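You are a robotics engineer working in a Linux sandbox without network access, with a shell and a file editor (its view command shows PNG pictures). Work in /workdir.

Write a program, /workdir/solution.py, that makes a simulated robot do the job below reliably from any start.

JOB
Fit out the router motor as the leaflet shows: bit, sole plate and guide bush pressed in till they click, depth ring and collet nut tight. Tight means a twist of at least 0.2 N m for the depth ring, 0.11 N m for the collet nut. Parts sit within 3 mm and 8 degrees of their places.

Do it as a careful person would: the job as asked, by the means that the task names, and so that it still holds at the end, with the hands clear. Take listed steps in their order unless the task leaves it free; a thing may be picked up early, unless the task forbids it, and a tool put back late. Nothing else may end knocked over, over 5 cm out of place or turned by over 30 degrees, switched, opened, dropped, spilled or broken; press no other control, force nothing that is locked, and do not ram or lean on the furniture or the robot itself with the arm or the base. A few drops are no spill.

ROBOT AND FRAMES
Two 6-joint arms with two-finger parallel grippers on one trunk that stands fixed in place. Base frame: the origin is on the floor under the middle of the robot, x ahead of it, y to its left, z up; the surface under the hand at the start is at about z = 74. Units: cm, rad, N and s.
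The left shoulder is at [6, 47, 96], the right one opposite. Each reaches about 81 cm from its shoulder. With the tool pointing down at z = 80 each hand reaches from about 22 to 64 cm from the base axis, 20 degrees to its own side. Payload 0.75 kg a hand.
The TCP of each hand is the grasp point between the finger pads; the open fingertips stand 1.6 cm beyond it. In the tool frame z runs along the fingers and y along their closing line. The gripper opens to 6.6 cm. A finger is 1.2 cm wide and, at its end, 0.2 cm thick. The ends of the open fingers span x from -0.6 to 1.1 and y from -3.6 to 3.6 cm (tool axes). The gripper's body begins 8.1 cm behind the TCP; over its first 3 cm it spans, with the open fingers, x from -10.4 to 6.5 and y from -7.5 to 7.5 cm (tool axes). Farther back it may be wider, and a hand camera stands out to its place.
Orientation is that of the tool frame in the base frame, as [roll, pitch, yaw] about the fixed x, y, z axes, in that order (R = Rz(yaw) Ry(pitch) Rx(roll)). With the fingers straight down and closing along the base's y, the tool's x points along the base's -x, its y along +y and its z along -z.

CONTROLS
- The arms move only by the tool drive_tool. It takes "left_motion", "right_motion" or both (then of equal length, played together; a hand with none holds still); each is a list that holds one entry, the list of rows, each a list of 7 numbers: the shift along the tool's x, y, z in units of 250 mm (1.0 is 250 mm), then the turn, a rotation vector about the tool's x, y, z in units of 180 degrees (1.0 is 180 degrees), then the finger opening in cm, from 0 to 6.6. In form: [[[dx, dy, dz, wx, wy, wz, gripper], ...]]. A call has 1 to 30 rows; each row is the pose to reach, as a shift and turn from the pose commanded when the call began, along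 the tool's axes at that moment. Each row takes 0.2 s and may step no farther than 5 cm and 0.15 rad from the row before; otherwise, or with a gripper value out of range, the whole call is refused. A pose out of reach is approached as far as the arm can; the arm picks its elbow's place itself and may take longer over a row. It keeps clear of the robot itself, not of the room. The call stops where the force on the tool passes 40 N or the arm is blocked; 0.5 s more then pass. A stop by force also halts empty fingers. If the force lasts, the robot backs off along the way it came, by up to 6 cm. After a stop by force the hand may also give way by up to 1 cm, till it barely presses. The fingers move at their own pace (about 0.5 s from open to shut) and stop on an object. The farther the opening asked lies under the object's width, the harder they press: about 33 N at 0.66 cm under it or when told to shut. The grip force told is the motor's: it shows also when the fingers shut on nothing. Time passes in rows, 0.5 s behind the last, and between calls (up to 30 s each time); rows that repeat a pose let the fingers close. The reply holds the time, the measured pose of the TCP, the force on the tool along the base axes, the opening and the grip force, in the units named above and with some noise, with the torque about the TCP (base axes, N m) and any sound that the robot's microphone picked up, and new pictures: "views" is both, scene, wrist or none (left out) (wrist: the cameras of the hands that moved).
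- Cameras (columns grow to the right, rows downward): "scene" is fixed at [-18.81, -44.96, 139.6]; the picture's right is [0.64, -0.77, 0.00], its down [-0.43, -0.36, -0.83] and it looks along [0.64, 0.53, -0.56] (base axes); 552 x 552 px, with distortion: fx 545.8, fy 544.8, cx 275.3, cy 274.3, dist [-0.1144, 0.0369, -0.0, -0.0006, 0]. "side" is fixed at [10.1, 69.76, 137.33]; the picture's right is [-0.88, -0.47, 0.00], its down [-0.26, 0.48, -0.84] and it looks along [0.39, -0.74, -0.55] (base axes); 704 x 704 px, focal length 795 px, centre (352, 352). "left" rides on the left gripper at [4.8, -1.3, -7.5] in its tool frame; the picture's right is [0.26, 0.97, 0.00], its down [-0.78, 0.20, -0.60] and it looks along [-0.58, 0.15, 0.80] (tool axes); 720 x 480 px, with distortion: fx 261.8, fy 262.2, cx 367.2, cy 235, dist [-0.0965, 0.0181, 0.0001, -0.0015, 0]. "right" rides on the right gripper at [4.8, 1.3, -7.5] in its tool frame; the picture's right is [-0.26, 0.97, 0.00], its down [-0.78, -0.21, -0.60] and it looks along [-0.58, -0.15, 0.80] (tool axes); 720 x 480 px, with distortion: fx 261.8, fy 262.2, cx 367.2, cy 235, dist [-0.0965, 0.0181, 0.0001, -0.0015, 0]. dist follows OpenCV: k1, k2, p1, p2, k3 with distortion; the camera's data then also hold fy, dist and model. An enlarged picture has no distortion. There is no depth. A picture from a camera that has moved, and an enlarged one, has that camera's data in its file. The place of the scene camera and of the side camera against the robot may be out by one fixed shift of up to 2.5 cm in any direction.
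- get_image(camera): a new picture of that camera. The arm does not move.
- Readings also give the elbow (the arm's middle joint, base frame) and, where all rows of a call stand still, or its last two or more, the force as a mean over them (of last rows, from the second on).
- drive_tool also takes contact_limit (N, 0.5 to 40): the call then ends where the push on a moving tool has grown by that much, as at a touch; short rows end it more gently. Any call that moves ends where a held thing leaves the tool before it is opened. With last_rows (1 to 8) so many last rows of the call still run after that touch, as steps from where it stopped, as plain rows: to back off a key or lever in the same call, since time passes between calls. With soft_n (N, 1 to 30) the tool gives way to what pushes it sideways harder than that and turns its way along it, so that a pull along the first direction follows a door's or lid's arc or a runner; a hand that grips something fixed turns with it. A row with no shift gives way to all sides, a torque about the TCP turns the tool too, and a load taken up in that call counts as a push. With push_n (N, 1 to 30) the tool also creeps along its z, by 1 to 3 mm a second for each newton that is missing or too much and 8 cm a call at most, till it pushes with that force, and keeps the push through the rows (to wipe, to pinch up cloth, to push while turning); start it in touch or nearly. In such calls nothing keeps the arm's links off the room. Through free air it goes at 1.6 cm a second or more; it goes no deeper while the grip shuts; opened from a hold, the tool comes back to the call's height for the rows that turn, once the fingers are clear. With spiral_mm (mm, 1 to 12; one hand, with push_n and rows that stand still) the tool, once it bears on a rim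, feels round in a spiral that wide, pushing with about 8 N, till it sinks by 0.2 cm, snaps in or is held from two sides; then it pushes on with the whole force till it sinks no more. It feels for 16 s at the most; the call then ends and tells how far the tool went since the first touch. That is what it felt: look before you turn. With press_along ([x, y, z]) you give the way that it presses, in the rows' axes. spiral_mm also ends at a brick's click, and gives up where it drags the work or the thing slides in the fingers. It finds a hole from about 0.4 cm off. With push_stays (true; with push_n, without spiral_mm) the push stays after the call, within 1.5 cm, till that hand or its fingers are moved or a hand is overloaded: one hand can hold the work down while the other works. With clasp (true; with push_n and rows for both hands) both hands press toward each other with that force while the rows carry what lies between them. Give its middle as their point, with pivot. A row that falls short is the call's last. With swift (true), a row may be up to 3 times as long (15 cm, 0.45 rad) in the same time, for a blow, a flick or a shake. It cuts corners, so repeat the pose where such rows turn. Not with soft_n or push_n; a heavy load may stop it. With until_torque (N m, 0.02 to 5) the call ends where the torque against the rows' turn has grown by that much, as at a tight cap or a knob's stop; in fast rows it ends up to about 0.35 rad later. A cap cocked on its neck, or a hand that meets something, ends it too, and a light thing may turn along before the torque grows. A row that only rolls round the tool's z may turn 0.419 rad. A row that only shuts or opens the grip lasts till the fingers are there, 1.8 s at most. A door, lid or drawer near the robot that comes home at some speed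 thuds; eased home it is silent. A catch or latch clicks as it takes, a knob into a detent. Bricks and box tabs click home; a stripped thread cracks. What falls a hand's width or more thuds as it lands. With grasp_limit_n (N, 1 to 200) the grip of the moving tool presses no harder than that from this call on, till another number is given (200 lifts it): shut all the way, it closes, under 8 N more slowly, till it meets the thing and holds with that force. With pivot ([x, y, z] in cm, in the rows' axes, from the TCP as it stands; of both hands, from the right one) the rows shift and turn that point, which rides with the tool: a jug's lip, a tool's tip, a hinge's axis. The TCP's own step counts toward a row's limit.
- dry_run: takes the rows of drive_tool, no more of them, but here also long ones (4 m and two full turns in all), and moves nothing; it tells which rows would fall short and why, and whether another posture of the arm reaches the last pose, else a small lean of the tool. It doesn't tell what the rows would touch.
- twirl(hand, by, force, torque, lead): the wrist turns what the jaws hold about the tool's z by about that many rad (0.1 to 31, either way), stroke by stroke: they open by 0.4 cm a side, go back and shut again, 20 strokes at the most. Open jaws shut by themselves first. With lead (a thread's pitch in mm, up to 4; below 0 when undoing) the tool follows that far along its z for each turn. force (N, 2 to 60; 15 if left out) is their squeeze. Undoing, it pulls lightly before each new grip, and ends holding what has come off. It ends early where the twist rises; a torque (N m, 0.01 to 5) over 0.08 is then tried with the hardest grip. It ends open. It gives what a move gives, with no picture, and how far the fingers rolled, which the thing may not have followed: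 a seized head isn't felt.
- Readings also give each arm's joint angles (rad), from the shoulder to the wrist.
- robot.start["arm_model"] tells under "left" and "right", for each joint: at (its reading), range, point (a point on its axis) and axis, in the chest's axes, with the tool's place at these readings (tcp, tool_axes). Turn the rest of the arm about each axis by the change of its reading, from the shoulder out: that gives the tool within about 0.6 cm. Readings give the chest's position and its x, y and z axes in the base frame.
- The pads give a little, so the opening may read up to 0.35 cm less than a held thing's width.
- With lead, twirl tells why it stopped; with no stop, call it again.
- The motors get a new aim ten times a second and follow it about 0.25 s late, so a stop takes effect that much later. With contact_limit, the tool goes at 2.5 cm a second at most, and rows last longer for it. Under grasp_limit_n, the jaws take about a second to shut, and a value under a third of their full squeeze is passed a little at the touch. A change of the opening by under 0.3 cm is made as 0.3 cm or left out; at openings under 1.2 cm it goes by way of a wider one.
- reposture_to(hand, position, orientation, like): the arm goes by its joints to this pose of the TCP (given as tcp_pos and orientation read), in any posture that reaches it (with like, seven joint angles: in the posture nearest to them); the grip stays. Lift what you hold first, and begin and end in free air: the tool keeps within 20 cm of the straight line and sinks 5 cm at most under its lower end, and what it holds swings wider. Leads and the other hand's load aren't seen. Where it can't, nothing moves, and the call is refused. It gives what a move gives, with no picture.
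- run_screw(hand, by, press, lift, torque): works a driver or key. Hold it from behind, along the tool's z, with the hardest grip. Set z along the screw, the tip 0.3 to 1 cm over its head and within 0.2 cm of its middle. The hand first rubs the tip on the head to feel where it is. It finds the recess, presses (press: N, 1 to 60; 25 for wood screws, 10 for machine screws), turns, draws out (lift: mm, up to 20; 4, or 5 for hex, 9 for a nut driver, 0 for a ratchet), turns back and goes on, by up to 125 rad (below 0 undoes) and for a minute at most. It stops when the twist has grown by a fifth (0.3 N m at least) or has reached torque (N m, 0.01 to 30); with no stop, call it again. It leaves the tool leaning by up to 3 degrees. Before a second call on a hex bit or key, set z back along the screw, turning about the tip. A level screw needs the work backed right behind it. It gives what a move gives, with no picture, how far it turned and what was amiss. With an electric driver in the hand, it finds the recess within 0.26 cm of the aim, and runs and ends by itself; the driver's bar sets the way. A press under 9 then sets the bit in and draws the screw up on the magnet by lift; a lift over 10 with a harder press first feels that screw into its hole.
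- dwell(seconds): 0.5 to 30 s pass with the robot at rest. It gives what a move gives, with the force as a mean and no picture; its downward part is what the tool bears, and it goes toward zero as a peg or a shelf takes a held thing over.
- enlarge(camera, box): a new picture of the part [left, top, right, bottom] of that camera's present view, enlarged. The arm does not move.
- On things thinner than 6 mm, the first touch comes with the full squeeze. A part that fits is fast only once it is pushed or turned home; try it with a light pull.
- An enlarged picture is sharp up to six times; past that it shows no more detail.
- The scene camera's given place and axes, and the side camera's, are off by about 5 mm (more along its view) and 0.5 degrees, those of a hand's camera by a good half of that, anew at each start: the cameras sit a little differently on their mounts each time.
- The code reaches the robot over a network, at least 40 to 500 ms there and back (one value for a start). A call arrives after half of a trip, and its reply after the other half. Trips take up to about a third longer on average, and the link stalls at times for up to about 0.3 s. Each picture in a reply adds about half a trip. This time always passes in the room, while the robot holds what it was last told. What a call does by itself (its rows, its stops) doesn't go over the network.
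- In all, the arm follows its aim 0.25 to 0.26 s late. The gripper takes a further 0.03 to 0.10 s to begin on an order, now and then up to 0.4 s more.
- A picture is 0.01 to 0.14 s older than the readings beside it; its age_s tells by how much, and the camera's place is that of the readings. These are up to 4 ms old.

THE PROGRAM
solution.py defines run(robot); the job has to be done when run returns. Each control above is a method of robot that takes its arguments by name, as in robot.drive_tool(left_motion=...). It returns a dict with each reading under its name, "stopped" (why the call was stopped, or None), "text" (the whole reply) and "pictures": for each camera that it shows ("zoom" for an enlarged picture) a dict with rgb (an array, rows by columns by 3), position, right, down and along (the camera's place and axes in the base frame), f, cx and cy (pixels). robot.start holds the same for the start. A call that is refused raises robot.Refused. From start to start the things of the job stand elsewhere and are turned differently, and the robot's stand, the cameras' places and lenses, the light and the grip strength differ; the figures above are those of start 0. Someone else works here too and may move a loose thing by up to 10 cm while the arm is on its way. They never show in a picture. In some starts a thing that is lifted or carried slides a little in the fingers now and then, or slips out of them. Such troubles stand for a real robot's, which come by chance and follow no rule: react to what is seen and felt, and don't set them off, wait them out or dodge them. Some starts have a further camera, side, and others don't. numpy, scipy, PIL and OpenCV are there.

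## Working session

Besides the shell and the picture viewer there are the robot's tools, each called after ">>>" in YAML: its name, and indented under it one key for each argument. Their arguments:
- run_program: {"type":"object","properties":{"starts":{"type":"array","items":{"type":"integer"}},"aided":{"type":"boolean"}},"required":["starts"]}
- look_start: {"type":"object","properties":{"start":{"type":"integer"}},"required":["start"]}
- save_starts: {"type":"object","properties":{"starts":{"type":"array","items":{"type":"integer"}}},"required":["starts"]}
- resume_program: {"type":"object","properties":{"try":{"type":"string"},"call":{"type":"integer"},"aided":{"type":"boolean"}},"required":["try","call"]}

Start 0 reads:
time: 0.0
left_tcp_pos: [28.69, 4.31, 104.14]
left_orientation: [3.129, -0.007, 3.142]
left_force: [0.3, 0.2, 0.3]
left_torque: [0.02, 0.02, -0.01]
left_opening: 6.6
left_grasp_force: 0.1
left_joint angles: [1.082, 0.469, 0.0, 0.963, 0.0, 1.721, 1.08]
left_elbow: [14.88, 30.31, 119.99]
right_tcp_pos: [35.99, -26.57, 107.14]
right_orientation: [-3.135, -0.009, -3.14]
right_force: [-0.3, 0.2, 0.2]
right_torque: [0.03, 0.0, -0.01]
right_opening: 6.6
right_grasp_force: 0.0
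right_joint angles: [0.599, 0.019, 0.0, 1.51, -0.002, 1.625, 0.597]
right_elbow: [11.41, -43.31, 125.89]
chest position: [0.0, 0.0, 96.01]
chest axes: [[1.0, 0.0, 0.0], [0.0, 1.0, 0.0], [0.0, 0.0, 1.0]]
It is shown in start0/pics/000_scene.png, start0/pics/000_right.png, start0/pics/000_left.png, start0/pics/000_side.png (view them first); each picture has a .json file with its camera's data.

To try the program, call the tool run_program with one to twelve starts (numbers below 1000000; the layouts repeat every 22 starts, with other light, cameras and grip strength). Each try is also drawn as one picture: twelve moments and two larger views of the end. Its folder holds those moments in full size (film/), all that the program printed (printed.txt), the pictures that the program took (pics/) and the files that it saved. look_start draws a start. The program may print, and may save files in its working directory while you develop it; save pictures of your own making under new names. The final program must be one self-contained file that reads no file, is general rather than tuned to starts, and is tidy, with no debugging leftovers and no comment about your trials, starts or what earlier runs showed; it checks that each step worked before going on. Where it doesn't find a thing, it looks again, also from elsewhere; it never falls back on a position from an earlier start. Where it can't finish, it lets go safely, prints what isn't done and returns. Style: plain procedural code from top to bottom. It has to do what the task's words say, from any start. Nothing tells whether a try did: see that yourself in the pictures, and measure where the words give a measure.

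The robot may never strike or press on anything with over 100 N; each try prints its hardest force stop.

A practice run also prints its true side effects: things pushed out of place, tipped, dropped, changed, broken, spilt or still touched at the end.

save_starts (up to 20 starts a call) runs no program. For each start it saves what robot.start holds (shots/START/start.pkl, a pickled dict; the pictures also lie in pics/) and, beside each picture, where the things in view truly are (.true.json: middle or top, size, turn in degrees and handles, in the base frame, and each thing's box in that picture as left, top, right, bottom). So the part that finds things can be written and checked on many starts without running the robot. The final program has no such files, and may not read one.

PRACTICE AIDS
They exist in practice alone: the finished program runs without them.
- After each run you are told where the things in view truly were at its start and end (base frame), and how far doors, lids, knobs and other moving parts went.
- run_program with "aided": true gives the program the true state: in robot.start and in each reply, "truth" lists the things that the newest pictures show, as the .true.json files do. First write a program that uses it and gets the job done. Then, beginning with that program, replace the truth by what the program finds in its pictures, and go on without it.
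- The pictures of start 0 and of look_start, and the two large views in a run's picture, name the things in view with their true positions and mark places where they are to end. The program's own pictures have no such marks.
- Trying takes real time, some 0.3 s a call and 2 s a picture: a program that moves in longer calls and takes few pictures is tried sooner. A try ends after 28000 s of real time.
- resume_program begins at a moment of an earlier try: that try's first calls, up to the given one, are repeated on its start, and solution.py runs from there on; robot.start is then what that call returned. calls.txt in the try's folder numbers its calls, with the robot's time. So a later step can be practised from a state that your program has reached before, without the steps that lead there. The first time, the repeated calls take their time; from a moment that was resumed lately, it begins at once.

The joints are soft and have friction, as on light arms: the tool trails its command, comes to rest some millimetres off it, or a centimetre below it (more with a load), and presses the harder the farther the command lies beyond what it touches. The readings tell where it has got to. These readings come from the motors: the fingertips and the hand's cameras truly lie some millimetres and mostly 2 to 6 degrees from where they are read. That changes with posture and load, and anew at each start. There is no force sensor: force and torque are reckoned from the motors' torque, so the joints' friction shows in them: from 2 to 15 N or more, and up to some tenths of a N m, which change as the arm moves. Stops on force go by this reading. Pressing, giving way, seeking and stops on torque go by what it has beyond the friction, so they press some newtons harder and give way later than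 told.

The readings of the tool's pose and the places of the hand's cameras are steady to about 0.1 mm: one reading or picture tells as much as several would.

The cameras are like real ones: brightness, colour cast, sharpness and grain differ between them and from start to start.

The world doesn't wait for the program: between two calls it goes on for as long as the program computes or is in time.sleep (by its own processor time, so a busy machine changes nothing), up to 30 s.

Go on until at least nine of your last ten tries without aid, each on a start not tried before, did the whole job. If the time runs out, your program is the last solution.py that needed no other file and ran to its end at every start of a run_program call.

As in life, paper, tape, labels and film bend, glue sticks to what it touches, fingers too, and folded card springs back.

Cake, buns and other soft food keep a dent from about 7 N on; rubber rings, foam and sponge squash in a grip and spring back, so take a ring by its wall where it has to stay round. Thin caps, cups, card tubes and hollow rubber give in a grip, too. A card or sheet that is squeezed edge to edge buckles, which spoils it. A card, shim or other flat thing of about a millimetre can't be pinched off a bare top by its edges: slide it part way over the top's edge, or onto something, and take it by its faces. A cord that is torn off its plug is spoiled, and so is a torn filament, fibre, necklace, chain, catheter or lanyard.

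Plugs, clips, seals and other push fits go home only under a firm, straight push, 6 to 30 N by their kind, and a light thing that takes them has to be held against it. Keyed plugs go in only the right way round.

```bash
cd /workdir; ls -laR . | head -50; cat start0/pics/*.json; nproc; free -g
```

```text
.:
total 16
drwxr-xr-x  4 agent agent 4096 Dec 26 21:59 .
drwxr-xr-x 22 root  root  4096 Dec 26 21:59 ..
drwxr-xr-x  2 agent agent 4096 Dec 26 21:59 pics
drwxr-xr-x  3 agent agent 4096 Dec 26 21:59 start0

./pics:
total 8
drwxr-xr-x 2 agent agent 4096 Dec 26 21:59 .
drwxr-xr-x 4 agent agent 4096 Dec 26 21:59 ..

./start0:
total 12
drwxr-xr-x 3 agent agent 4096 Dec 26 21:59 .
drwxr-xr-x 4 agent agent 4096 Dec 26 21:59 ..
drwxr-xr-x 2 agent agent 4096 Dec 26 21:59 pics

./start0/pics:
total 1936
drwxr-xr-x 2 agent agent   4096 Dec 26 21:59 .
drwxr-xr-x 3 agent agent   4096 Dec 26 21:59 ..
-rw-r--r-- 1 agent agent    273 Jan  1  1970 000_left.json
-rw-r--r-- 1 agent agent 437602 Jan  1  1970 000_left.png
-rw-r--r-- 1 agent agent    278 Jan  1  1970 000_right.json
-rw-r--r-- 1 agent agent 398043 Jan  1  1970 000_right.png
-rw-r--r-- 1 agent agent    274 Jan  1  1970 000_scene.json
-rw-r--r-- 1 agent agent 469849 Jan  1  1970 000_scene.png
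-rw-r--r-- 1 agent agent    196 Jan  1  1970 000_side.json
-rw-r--r-- 1 agent agent 645289 Jan  1  1970 000_side.png
{"position": [23.87, 2.96, 111.56], "right": [-0.2572, 0.9663, 0.014], "down": [0.7793, 0.1989, 0.5941], "along": [0.5713, 0.1637, -0.8043], "f": 261.8, "cx": 367.2, "cy": 235.0, "fy": 262.2, "dist": [-0.0965, 0.0181, 0.0001, -0.0015, 0], "model": "radial", "age_s": 0.031}{"position": [31.16, -25.26, 114.59], "right": [0.2525, 0.9676, -0.0091], "down": [0.7815, -0.1984, 0.5915], "along": [0.5706, -0.1565, -0.8062], "f": 261.8, "cx": 367.2, "cy": 235.0, "fy": 262.2, "dist": [-0.0965, 0.0181, 0.0001, -0.0015, 0], "model": "radial", "age_s": 0.041}{"position": [-18.81, -44.96, 139.6], "right": [0.6402, -0.7682, 0.0], "down": [-0.4288, -0.3574, -0.8297], "along": [0.6374, 0.5312, -0.5582], "f": 545.8, "cx": 275.3, "cy": 274.3, "fy": 544.8, "dist": [-0.1144, 0.0369, -0.0, -0.0006, 0], "model": "radial", "age_s": 0.067}{"position": [10.1, 69.76, 137.33], "right": [-0.8834, -0.4687, 0.0], "down": [-0.2567, 0.4838, -0.8367], "along": [0.3922, -0.7391, -0.5477], "f": 795.0, "cx": 352.0, "cy": 352.0, "age_s": 0.099}2
               total        used        free      shared  buff/cache   available
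Mem:               3           0           3           0           0           3
Swap:              0           0           0
```

View /workdir/start0/pics/000_scene.png

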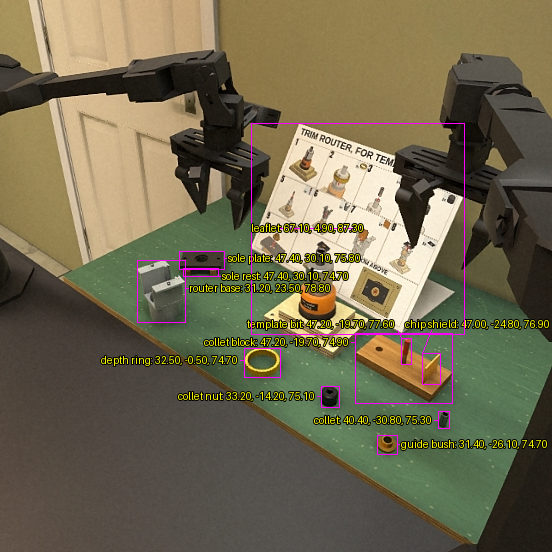

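View /workdir/start0/pics/000_side.png

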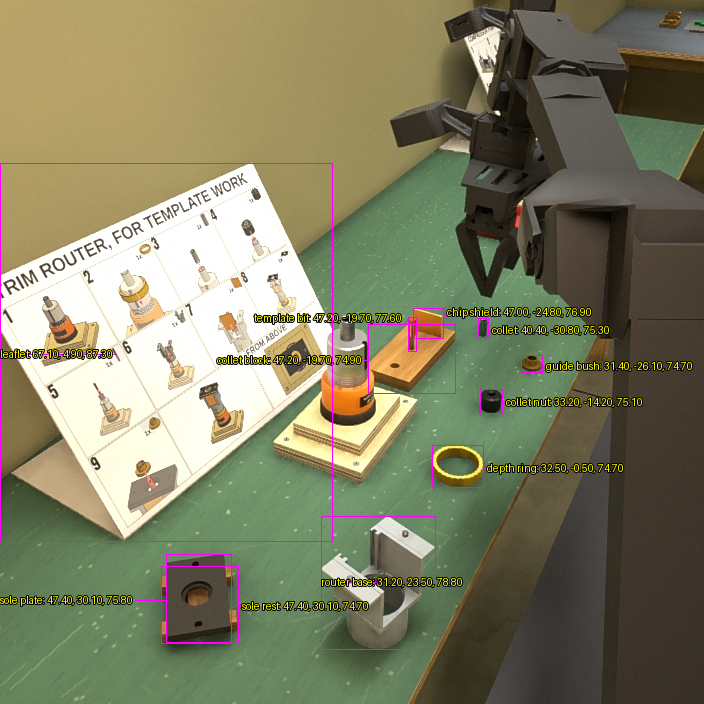

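View /workdir/start0/pics/000_left.png

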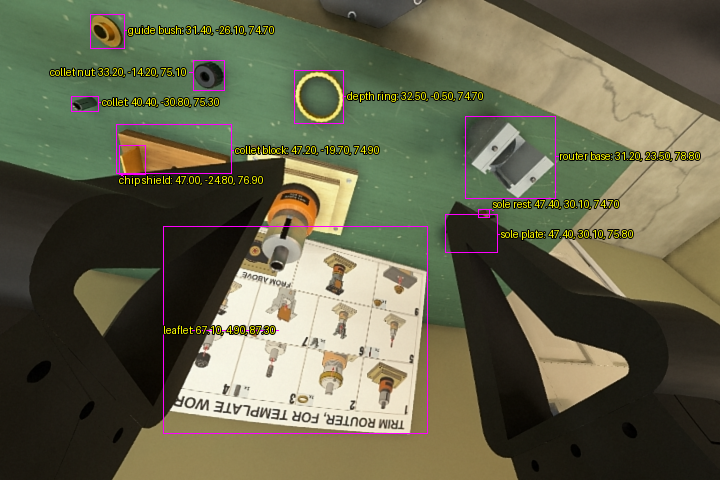

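View /workdir/start0/pics/000_right.png

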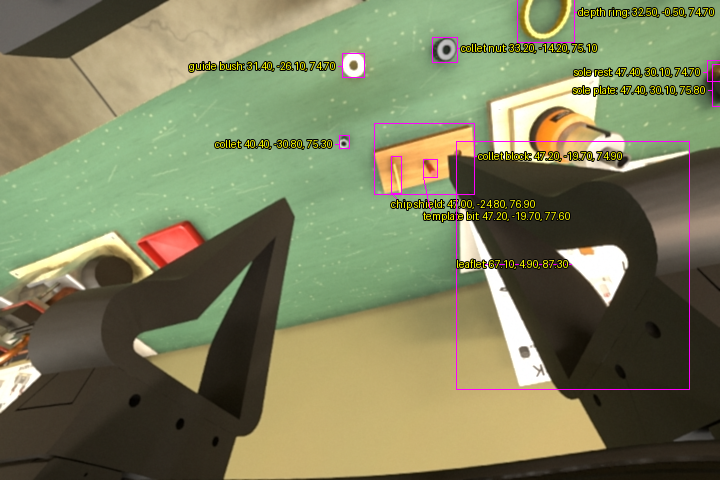

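>>> save_starts:
  starts: [0,1,2,3,4,5,6,7,8,9,10]

```text
shots/0: start.pkl, pics/000_scene.true.json, pics/000_right.true.json, pics/000_left.true.json, pics/000_side.true.json
shots/1: start.pkl, pics/000_scene.true.json, pics/000_right.true.json, pics/000_left.true.json, pics/000_side.true.json
shots/2: start.pkl, pics/000_scene.true.json, pics/000_right.true.json, pics/000_left.true.json, pics/000_side.true.json
shots/3: start.pkl, pics/000_scene.true.json, pics/000_right.true.json, pics/000_left.true.json, pics/000_side.true.json
shots/4: start.pkl, pics/000_scene.true.json, pics/000_right.true.json, pics/000_left.true.json, pics/000_side.true.json
shots/5: start.pkl, pics/000_scene.true.json, pics/000_right.true.json, pics/000_left.true.json, pics/000_side.true.json
shots/6: start.pkl, pics/000_scene.true.json, pics/000_right.true.json, pics/000_left.true.json, pics/000_side.true.json
shots/7: start.pkl, pics/000_scene.true.json, pics/000_right.true.json, pics/000_left.true.json, pics/000_side.true.json
shots/8: start.pkl, pics/000_scene.true.json, pics/000_right.true.json, pics/000_left.true.json, pics/000_side.true.json
shots/9: start.pkl, pics/000_scene.true.json, pics/000_right.true.json, pics/000_left.true.json, pics/000_side.true.json
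shots/10: start.pkl, pics/000_scene.true.json, pics/000_right.true.json, pics/000_left.true.json, pics/000_side.true.json
```

```bash
cd /workdir; python3 -c "import cv2, scipy, numpy, sys; print(cv2.__version__, scipy.__version__, numpy.__version__, sys.version)"; pip list 2>/dev/null | head -50; which gcc g++ cc
```

```text
4.12.0 1.16.1 2.3.5 3.13.15 (main, Aug  5 2026, 12:25:43) [GCC 15.3.0]which: no gcc in (/usr/local/sbin:/usr/local/bin:/usr/sbin:/usr/bin:/sbin:/bin)
which: no g++ in (/usr/local/sbin:/usr/local/bin:/usr/sbin:/usr/bin:/sbin:/bin)
which: no cc in (/usr/local/sbin:/usr/local/bin:/usr/sbin:/usr/bin:/sbin:/bin)
```

>>> save_starts:
  starts: [11,12,13,14,15,16,17,18,19,20,21]

```text
shots/11: start.pkl, pics/000_scene.true.json, pics/000_right.true.json, pics/000_left.true.json, pics/000_side.true.json
shots/12: start.pkl, pics/000_scene.true.json, pics/000_right.true.json, pics/000_left.true.json, pics/000_side.true.json
shots/13: start.pkl, pics/000_scene.true.json, pics/000_right.true.json, pics/000_left.true.json, pics/000_side.true.json
shots/14: start.pkl, pics/000_scene.true.json, pics/000_right.true.json, pics/000_left.true.json, pics/000_side.true.json
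shots/15: start.pkl, pics/000_scene.true.json, pics/000_right.true.json, pics/000_left.true.json, pics/000_side.true.json
shots/16: start.pkl, pics/000_scene.true.json, pics/000_right.true.json, pics/000_left.true.json, pics/000_side.true.json
shots/17: start.pkl, pics/000_scene.true.json, pics/000_right.true.json, pics/000_left.true.json, pics/000_side.true.json
shots/18: start.pkl, pics/000_scene.true.json, pics/000_right.true.json, pics/000_left.true.json, pics/000_side.true.json
shots/19: start.pkl, pics/000_scene.true.json, pics/000_right.true.json, pics/000_left.true.json, pics/000_side.true.json
shots/20: start.pkl, pics/000_scene.true.json, pics/000_right.true.json, pics/000_left.true.json, pics/000_side.true.json
shots/21: start.pkl, pics/000_scene.true.json, pics/000_right.true.json, pics/000_left.true.json, pics/000_side.true.json
```

```bash
cd /workdir; ls shots/0 shots/0/pics; cat shots/0/pics/000_scene.true.json; echo; python3 -c "
import pickle
d=pickle.load(open('shots/0/start.pkl','rb'))
for k,v in d.items():
    if k=='pictures':
        for c,p in v.items(): print(c,{a:(b if a!='rgb' else b.shape) for a,b in p.items()})
    else: print(k,':',v)
"
```

```text
shots/0:
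pics
start.pkl

shots/0/pics:
000_left.json
000_left.png
000_left.true.json
000_right.json
000_right.png
000_right.true.json
000_scene.json
000_scene.png
000_scene.true.json
000_side.json
000_side.png
000_side.true.json
{"time_s": 0.0, "things": [{"name": "collet", "centre": [40.4, -30.8, 75.3], "size": [1.2, 1.1, 2.6], "yaw": -179.0, "tilt": 0, "foot_top_z": [74.0, 76.6], "box": [438, 411, 449, 428]}, {"name": "router base", "centre": [31.2, 23.5, 78.8], "size": [9.0, 5.8, 9.6], "yaw": 74.0, "tilt": 0, "foot_top_z": [74.0, 83.6], "box": [137, 260, 185, 322]}, {"name": "chip shield", "centre": [47.0, -24.8, 76.9], "size": [4.6, 0.3, 4.8], "yaw": -3.0, "tilt": 0, "foot_top_z": [74.5, 79.3], "box": [422, 353, 440, 384]}, {"name": "depth ring", "centre": [32.5, -0.5, 74.7], "size": [5.9, 5.8, 1.4], "yaw": 117.0, "tilt": 0, "foot_top_z": [74.0, 75.4], "box": [244, 348, 280, 377]}, {"name": "collet nut", "centre": [33.2, -14.2, 75.1], "size": [2.7, 2.6, 2.2], "yaw": -5.0, "tilt": 0, "foot_top_z": [74.0, 76.2], "box": [321, 386, 339, 407]}, {"name": "template bit", "centre": [47.2, -19.7, 77.6], "size": [1.0, 1.0, 6.4], "yaw": -93.0, "tilt": 0, "foot_top_z": [74.4, 80.8], "box": [401, 338, 411, 364]}, {"name": "sole plate", "centre": [47.4, 30.1, 75.8], "size": [9.0, 5.8, 0.8], "yaw": -51.0, "tilt": 0, "foot_top_z": [75.4, 76.2], "box": [179, 251, 224, 269]}, {"name": "guide bush", "centre": [31.4, -26.1, 74.7], "size": [2.9, 2.9, 1.4], "yaw": -121.0, "tilt": 0, "foot_top_z": [74.0, 75.4], "box": [377, 435, 397, 454]}, {"name": "collet block", "centre": [47.2, -19.7, 74.9], "size": [15.0, 7.0, 1.8], "yaw": -93.0, "tilt": 0, "foot_top_z": [74.0, 75.8], "box": [355, 333, 452, 403]}, {"name": "leaflet", "centre": [67.1, 4.9, 87.3], "size": [42.0, 19.3, 26.5], "yaw": -96.0, "tilt":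 0, "foot_top_z": [74.0, 100.5], "box": [251, 123, 464, 334]}, {"name": "sole rest", "centre": [47.4, 30.1, 74.7], "size": [7.0, 7.0, 1.4], "yaw": -51.0, "tilt": 0, "foot_top_z": [74.0, 75.4], "box": [183, 268, 218, 276]}]}
stopped : None
text : time: 0.0
left_tcp_pos: [28.69, 4.31, 104.14]
left_orientation: [3.129, -0.007, 3.142]
left_force: [0.3, 0.2, 0.3]
left_torque: [0.02, 0.02, -0.01]
left_opening: 6.6
left_grasp_force: 0.1
left_joint angles: [1.082, 0.469, 0.0, 0.963, 0.0, 1.721, 1.08]
left_elbow: [14.88, 30.31, 119.99]
right_tcp_pos: [35.99, -26.57, 107.14]
right_orientation: [-3.135, -0.009, -3.14]
right_force: [-0.3, 0.2, 0.2]
right_torque: [0.03, 0.0, -0.01]
right_opening: 6.6
right_grasp_force: 0.0
right_joint angles: [0.599, 0.019, 0.0, 1.51, -0.002, 1.625, 0.597]
right_elbow: [11.41, -43.31, 125.89]
chest position: [0.0, 0.0, 96.01]
chest axes: [[1.0, 0.0, 0.0], [0.0, 1.0, 0.0], [0.0, 0.0, 1.0]]
time : 0.0
left_tcp_pos : [28.69, 4.31, 104.14]
left_orientation : [3.129, -0.007, 3.142]
left_force : [0.3, 0.2, 0.3]
left_torque : [0.02, 0.02, -0.01]
left_opening : 6.6
left_grasp_force : 0.1
left_joint angles : [1.082, 0.469, 0.0, 0.963, 0.0, 1.721, 1.08]
left_elbow : [14.88, 30.31, 119.99]
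right_tcp_pos : [35.99, -26.57, 107.14]
right_orientation : [-3.135, -0.009, -3.14]
right_force : [-0.3, 0.2, 0.2]
right_torque : [0.03, 0.0, -0.01]
right_opening : 6.6
right_grasp_force : 0.0
right_joint angles : [0.599, 0.019, 0.0, 1.51, -0.002, 1.625, 0.597]
right_elbow : [11.41, -43.31, 125.89]
chest position : [0.0, 0.0, 96.01]
chest axes : [[1.0, 0.0, 0.0], [0.0, 1.0, 0.0], [0.0, 0.0, 1.0]]
scene {'position': array([-18.81, -44.96, 139.6 ]), 'right': array([ 0.6402, -0.7682,  0.    ]), 'down': array([-0.4288, -0.3574, -0.8297]), 'along': array([ 0.6374,  0.5312, -0.5582]), 'f': 545.8, 'cx': 275.3, 'cy': 274.3, 'fy': 544.8, 'dist': array([-0.1144,  0.0369, -0.    , -0.0006,  0.    ]), 'model': 'radial', 'age_s': 0.067, 'rgb': (552, 552, 3)}
right {'position': array([ 31.16, -25.26, 114.59]), 'right': array([ 0.2525,  0.9676, -0.0091]), 'down': array([ 0.7815, -0.1984,  0.5915]), 'along': array([ 0.5706, -0.1565, -0.8062]), 'f': 261.8, 'cx': 367.2, 'cy': 235.0, 'fy': 262.2, 'dist': array([-0.0965,  0.0181,  0.0001, -0.0015,  0.    ]), 'model': 'radial', 'age_s': 0.041, 'rgb': (480, 720, 3)}
left {'position': array([ 23.87,   2.96, 111.56]), 'right': array([-0.2572,  0.9663,  0.014 ]), 'down': array([0.7793, 0.1989, 0.5941]), 'along': array([ 0.5713,  0.1637, -0.8043]), 'f': 261.8, 'cx': 367.2, 'cy': 235.0, 'fy': 262.2, 'dist': array([-0.0965,  0.0181,  0.0001, -0.0015,  0.    ]), 'model': 'radial', 'age_s': 0.031, 'rgb': (480, 720, 3)}
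side {'position': array([ 10.1 ,  69.76, 137.33]), 'right': array([-0.8834, -0.4687,  0.    ]), 'down': array([-0.2567,  0.4838, -0.8367]), 'along': array([ 0.3922, -0.7391, -0.5477]), 'f': 795.0, 'cx': 352.0, 'cy': 352.0, 'age_s': 0.099, 'rgb': (704, 704, 3)}
arm_model : {'left': {'at': [1.0821, 0.47037, 0.0, 0.96412, 0.0007, 1.72159, 1.08071], 'range': [[-3.05433, 3.05433], [-1.81514, 1.22173], [0.0, 0.0], [0.03491, 3.10669], [-3.05433, 3.05433], [-1.8326, 2.19911], [-3.05433, 3.05433]], 'point': [[6.0, 47.0, -4.81], [6.0, 47.0, 0.0], [6.0, 47.0, 0.0], [14.87, 30.31, 24.04], [24.17, 12.81, 26.77], [28.82, 4.07, 28.13], [28.75, 4.19, 17.65]], 'axis': [[0.0, 0.0, -1.0], [0.883, 0.4694, 0.0], [0.0, 0.0, 0.0], [0.883, 0.4694, 0.0], [-0.465, 0.8748, -0.136], [0.883, 0.4693, -0.0007], [0.0073, -0.0123, 0.9999]], 'slides': [False, False, False, False, False, False, False], 'tcp': [28.69, 4.31, 8.15], 'tool_axes': [[-1.0, 0.0007, 0.0065], [0.0007, 0.9999, 0.0123], [-0.0065, 0.0123, -0.9999]]}, 'right': {'at': [0.599, 0.0199, 0.0, 1.50936, -0.00122, 1.6242, 0.5969], 'range': [[-3.05433, 3.05433], [-1.81514, 1.22173], [0.0, 0.0], [0.03491, 3.10669], [-3.05433, 3.05433], [-1.8326, 2.19911], [-3.05433, 3.05433]], 'point': [[6.0, -47.0, -4.8], [6.0, -47.0, 0.0], [6.0, -47.0, 0.0], [11.41, -43.31, 29.88], [27.92, -32.04, 30.7], [36.17, -26.41, 31.12], [36.07, -26.49, 20.65]], 'axis': [[0.0, 0.0, 1.0], [-0.5638, 0.8259, 0.0], [0.0, 0.0, 0.0], [-0.5638, 0.8259, 0.0], [0.8252, 0.5633, 0.0415], [-0.5638, 0.8259, -0.0013], [-0.0092, -0.0078, -0.9999]], 'slides': [False, False, False, False, False, False, False], 'tcp': [35.99, -26.56, 11.15], 'tool_axes': [[-1.0, -0.0013, 0.0084], [-0.0013, 1.0, -0.0078], [-0.0084, -0.0078, -0.9999]]}}
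```

```bash
cd /workdir; mkdir -p tmp; python3 -c "
import json,glob,os,pickle,numpy as np,cv2
for s in range(22):
    th={}
    for f in glob.glob(f'shots/{s}/pics/*.true.json'):
        for t in json.load(open(f))['things']: th[t['name']]=t
    d=pickle.load(open(f'shots/{s}/start.pkl','rb'))
    print(s, list(d['pictures']), d['left_tcp_pos'], d['right_tcp_pos'], d['chest position'], d['pictures']['scene']['position'])
    for n in sorted(th): print('    ',n,th[n]['centre'],th[n]['size'],th[n]['yaw'],th[n]['tilt'])
" > tmp/layouts.txt; head -120 tmp/layouts.txt
python3 -c "
import pickle,numpy as np,cv2
for k in range(2):
    ims=[]
    for s in range(12*k,min(22,12*k+12)):
        d=pickle.load(open(f'shots/{s}/start.pkl','rb'))
        im=d['pictures']['scene']['rgb'][:,:,::-1].copy()
        im=cv2.resize(im,(500,500))
        cv2.putText(im,str(s),(10,30),0,1,(255,255,255),2)
        ims.append(im)
    while len(ims)<12: ims.append(ims[0]*0)
    cv2.imwrite(f'tmp/scenes{k}.png',np.vstack([np.hstack(ims[i:i+4]) for i in (0,4,8)]))
"
```

```text
0 ['scene', 'right', 'left', 'side'] [28.69, 4.31, 104.14] [35.99, -26.57, 107.14] [0.0, 0.0, 96.01] [-18.81 -44.96 139.6 ]
     chip shield [47.0, -24.8, 76.9] [4.6, 0.3, 4.8] -3.0 0
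     collet [40.4, -30.8, 75.3] [1.2, 1.1, 2.6] -179.0 0
     collet block [47.2, -19.7, 74.9] [15.0, 7.0, 1.8] -93.0 0
     collet nut [33.2, -14.2, 75.1] [2.7, 2.6, 2.2] -5.0 0
     depth ring [32.5, -0.5, 74.7] [5.9, 5.8, 1.4] 117.0 0
     guide bush [31.4, -26.1, 74.7] [2.9, 2.9, 1.4] -121.0 0
     leaflet [67.1, 4.9, 87.3] [42.0, 19.3, 26.5] -96.0 0
     router base [31.2, 23.5, 78.8] [9.0, 5.8, 9.6] 74.0 0
     sole plate [47.4, 30.1, 75.8] [9.0, 5.8, 0.8] -51.0 0
     sole rest [47.4, 30.1, 74.7] [7.0, 7.0, 1.4] -51.0 0
     template bit [47.2, -19.7, 77.6] [1.0, 1.0, 6.4] -93.0 0
1 ['scene', 'right', 'left', 'side'] [27.82, 21.85, 112.65] [33.56, -11.23, 104.25] [-0.0, 0.01, 96.01] [ -3.94  75.93 138.88]
     chip shield [50.6, -16.8, 76.9] [4.6, 0.3, 4.8] -3.0 0
     collet [32.6, -4.8, 75.3] [1.2, 1.1, 2.6] -22.0 0
     collet block [50.9, -11.7, 74.9] [15.0, 7.0, 1.8] -93.0 0
     collet nut [32.5, 13.2, 75.1] [2.7, 2.6, 2.2] -135.0 0
     depth ring [41.6, -8.2, 74.7] [5.9, 5.8, 1.4] -176.0 0
     guide bush [34.4, 7.6, 74.7] [2.9, 2.9, 1.4] -168.0 0
     router base [38.8, 28.1, 78.8] [9.0, 5.8, 9.6] 55.0 0
     sole plate [57.1, 39.5, 75.8] [9.0, 5.8, 0.8] -91.0 0
     template bit [50.9, -11.7, 77.6] [1.0, 1.0, 6.4] -93.0 0
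2 ['scene', 'right', 'left', 'side'] [26.35, 12.1, 107.05] [26.59, -11.55, 106.81] [0.01, -0.01, 96.01] [ 21.92 -64.26 141.57]
     chip shield [36.8, -27.0, 76.9] [4.6, 0.3, 4.8] -11.0 0
     collet [30.4, -3.4, 75.3] [1.2, 1.1, 2.6] -26.0 0
     collet block [37.8, -22.1, 74.9] [15.0, 7.0, 1.8] -101.0 0
     collet nut [46.7, -15.1, 75.1] [2.7, 2.6, 2.2] -36.0 0
     depth ring [49.2, 15.3, 74.7] [5.9, 5.8, 1.4] 114.0 0
     guide bush [33.2, -9.7, 74.7] [2.9, 2.9, 1.4] 0.0 0
     router base [66.5, 28.8, 78.8] [9.0, 5.8, 9.6] -117.0 0
     sole plate [50.2, 32.1, 75.8] [9.0, 5.8, 0.8] -65.0 0
     sole rest [50.2, 32.1, 74.7] [7.0, 7.0, 1.4] -65.0 0
     template bit [37.8, -22.1, 77.6] [1.0, 1.0, 6.4] -101.0 0
3 ['scene', 'right', 'left', 'side'] [34.21, 9.17, 104.19] [33.2, -25.45, 111.41] [-0.01, 0.02, 96.0] [ 13.45 -76.58 141.52]
     chip shield [50.6, -26.1, 76.9] [4.6, 0.3, 4.8] 10.0 0
     collet [35.2, -27.9, 75.3] [1.2, 1.1, 2.6] 80.0 0
     collet block [49.7, -21.1, 74.9] [15.0, 7.0, 1.8] -80.0 0
     collet nut [63.6, -34.6, 75.1] [2.7, 2.6, 2.2] -97.0 0
     depth ring [49.1, 15.4, 74.7] [5.9, 5.8, 1.4] -33.0 0
     guide bush [37.7, -21.3, 74.7] [2.9, 2.9, 1.4] 123.0 0
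     leaflet [69.8, 3.7, 87.3] [42.0, 19.3, 26.5] -90.0 0
     router base [33.4, 6.1, 78.8] [9.0, 5.8, 9.6] 153.0 0
     sole plate [48.4, 31.1, 75.8] [9.0, 5.8, 0.8] -75.0 0
     sole rest [48.4, 31.1, 74.7] [7.0, 7.0, 1.4] -75.0 0
     template bit [49.7, -21.1, 77.6] [1.0, 1.0, 6.4] -80.0 0
4 ['scene', 'right', 'left', 'side'] [34.26, 9.11, 104.21] [32.34, -14.39, 104.36] [-0.0, 0.0, 96.0] [-17.29 -38.06 149.11]
     chip shield [45.0, -26.0, 76.9] [4.6, 0.3, 4.8] 0.0 0
     collet [32.3, -4.1, 75.3] [1.2, 1.1, 2.6] 22.0 0
     collet block [45.0, -21.0, 74.9] [15.0, 7.0, 1.8] -90.0 0
     collet nut [31.8, -16.5, 75.1] [2.7, 2.6, 2.2] -152.0 0
     depth ring [30.3, 10.0, 74.7] [5.9, 5.8, 1.4] -145.0 0
     guide bush [34.9, -23.5, 74.7] [2.9, 2.9, 1.4] -173.0 0
     leaflet [61.2, 3.7, 87.3] [42.0, 19.3, 26.5] -93.0 0
     router base [34.1, 25.1, 78.8] [9.0, 5.8, 9.6] 76.0 0
     sole plate [47.9, 31.8, 75.8] [9.0, 5.8, 0.8] -77.0 0
     sole rest [47.9, 31.8, 74.7] [7.0, 7.0, 1.4] -77.0 0
     template bit [45.0, -21.0, 77.6] [1.0, 1.0, 6.4] -90.0 0
5 ['scene', 'right', 'left', 'side'] [26.89, 10.89, 107.48] [32.51, -14.04, 104.32] [-0.01, 0.0, 96.0] [ 54.68  64.09 152.84]
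     chip shield [44.5, -18.6, 76.9] [4.6, 0.3, 4.8] 2.0 0
     collet [56.5, 18.9, 75.3] [1.2, 1.1, 2.6] 56.0 0
     collet block [44.3, -13.6, 74.9] [15.0, 7.0, 1.8] -88.0 0
     collet nut [49.6, -32.7, 75.1] [2.7, 2.6, 2.2] -170.0 0
     depth ring [40.3, 33.7, 74.7] [5.9, 5.8, 1.4] -45.0 0
     guide bush [37.8, 12.7, 74.7] [2.9, 2.9, 1.4] -35.0 0
     router base [46.1, 20.0, 78.8] [9.0, 5.8, 9.6] 178.0 0
     sole plate [50.9, 32.5, 75.8] [9.0, 5.8, 0.8] -88.0 0
     template bit [44.3, -13.6, 77.6] [1.0, 1.0, 6.4] -88.0 0
6 ['scene', 'right', 'left', 'side'] [28.32, 6.57, 107.92] [38.45, -28.93, 104.33] [0.01, 0.0, 95.98] [ 65.1  -60.01 146.79]
     chip shield [45.4, -24.6, 76.9] [4.6, 0.3, 4.8] -5.0 0
     collet [31.1, -6.9, 75.3] [1.2, 1.1, 2.6] -8.0 0
     collet block [45.9, -19.6, 74.9] [15.0, 7.0, 1.8] -95.0 0
     collet nut [32.9, -25.2, 75.1] [2.7, 2.6, 2.2] -7.0 0
     depth ring [37.3, 23.9, 74.7] [5.9, 5.8, 1.4] 120.0 0
     guide bush [35.6, -31.4, 74.7] [2.9, 2.9, 1.4] -75.0 0
     router base [33.1, 4.9, 78.8] [9.0, 5.8, 9.6] 106.0 0
     sole plate [49.7, 18.7, 75.8] [9.0, 5.8, 0.8] -58.0 0
     sole rest [49.7, 18.7, 74.7] [7.0, 7.0, 1.4] -58.0 0
     template bit [45.9, -19.6, 77.6] [1.0, 1.0, 6.4] -95.0 0
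7 ['scene', 'right', 'left', 'side'] [33.26, 12.23, 104.31] [26.83, -10.93, 110.67] [-0.0, -0.0, 95.99] [ 31.2   76.25 148.38]
     chip shield [55.2, -16.7, 76.9] [4.6, 0.3, 4.8] -7.0 0
     collet [43.8, -16.3, 75.3] [1.2, 1.1, 2.6] -72.0 0
     collet block [55.8, -11.8, 74.9] [15.0, 7.0, 1.8] -97.0 0
     collet nut [46.3, -8.5, 75.1] [2.7, 2.6, 2.2] -41.0 0
     depth ring [56.2, 27.1, 74.7] [5.9, 5.8, 1.4] -124.0 0
     guide bush [42.6, 9.2, 74.7] [2.9, 2.9, 1.4] -171.0 0
     leaflet [73.1, 17.5, 87.3] [42.0, 19.3, 26.5] -95.0 0
     router base [46.1, 21.6, 78.8] [9.0, 5.8, 9.6] 108.0 0
     sole plate [55.5, 40.8, 75.8] [9.0, 5.8, 0.8] -85.0 0
     template bit [55.8, -11.8, 77.6] [1.0, 1.0, 6.4] -97.0 0
8 ['scene', 'right', 'left', 'side'] [34.94, 28.14, 109.5] [28.98, -0.78, 104.14] [-0.01, 0.01, 95.99] [  4.65  78.59 133.8 ]
     chip shield [45.4, -13.6, 76.9] [4.6, 0.3, 4.8] 5.0 0
     collet [46.5, 20.5, 75.3] [1.2, 1.1, 2.6] 38.0 0
     collet block [44.9, -8.6, 74.9] [15.0, 7.0, 1.8] -85.0 0
     collet nut [29.9, 12.9, 75.1] [2.7, 2.6, 2.2] -121.0 0
     depth ring [37.0, 24.7, 74.7] [5.9, 5.8, 1.4] -4.0 0
     guide bush [26.0, -1.6, 74.7] [2.9, 2.9, 1.4] 62.0 0
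     leaflet [63.0, 12.8, 87.3] [42.0, 19.3, 26.5] -92.0 0
     router base [34.9, -10.4, 78.8] [9.0, 5.8, 9.6] -104.0 0
     sole plate [44.6, 36.5, 75.8] [9.0, 5.8, 0.8] -100.0 0
     sole rest [44.6, 36.5, 74.7] [7.0, 7.0, 1.4] -100.0 0
     template bit [44.9, -8.6, 77.6] [1.0, 1.0, 6.4] -85.0 0
9 ['scene', 'right', 'left', 'side'] [34.65, 7.45, 104.15] [30.61, -17.82, 107.7] [0.0, -0.0, 95.99] [ 38.07 -64.65 142.35]
     chip shield [45.0, -26.9, 76.9] [4.6, 0.3, 4.8] 13.0 0
     collet [30.7, -27.5, 75.3] [1.2, 1.1, 2.6] -98.0 0
     collet block [43.9, -22.0, 74.9] [15.0, 7.0, 1.8] -77.0 0
     collet nut [31.6, 2.4, 75.1] [2.7, 2.6, 2.2] 39.0 0
     depth ring [35.5, 13.7, 74.7] [5.9, 5.8, 1.4] -8.0 0
     guide bush [35.1, -20.3, 74.7] [2.9, 2.9, 1.4] 105.0 0
     leaflet [61.1, -7.8, 87.3] [42.0, 19.3, 26.5] -90.0 0
     router base [45.0, 14.9, 78.8] [9.0, 5.8, 9.6] -98.0 0
     sole plate [31.0, 26.8, 75.8] [9.0, 5.8, 0.8] -53.0 0
     sole rest [31.0, 26.8, 74.7] [7.0, 7.0, 1.4] -53.0 0
     template bit [43.9, -22.0, 77.6] [1.0, 1.0, 6.4] -77.0 0
10 ['scene', 'right', 'left', 'side'] [29.12, 20.26, 113.58] [33.36, -11.77, 104.2] [0.01, 0.0, 96.0] [ 14.83  67.43 142.65]
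     chip shield [48.8, -24.8, 76.9] [4.6, 0.3, 4.8] -21.0 0
     collet [38.2, 9.2, 75.3] [1.2, 1.1, 2.6] 19.0 0
     collet block [50.6, -20.1, 74.9] [15.0, 7.0, 1.8] -111.0 0
     collet nut [50.6, 15.7, 75.1] [2.7, 2.6, 2.2] 24.0 0
     depth ring [41.2, 18.4, 74.7] [5.9, 5.8, 1.4] -178.0 0
     guide bush [40.3, -14.2, 74.7] [2.9, 2.9, 1.4] -138.0 0
```

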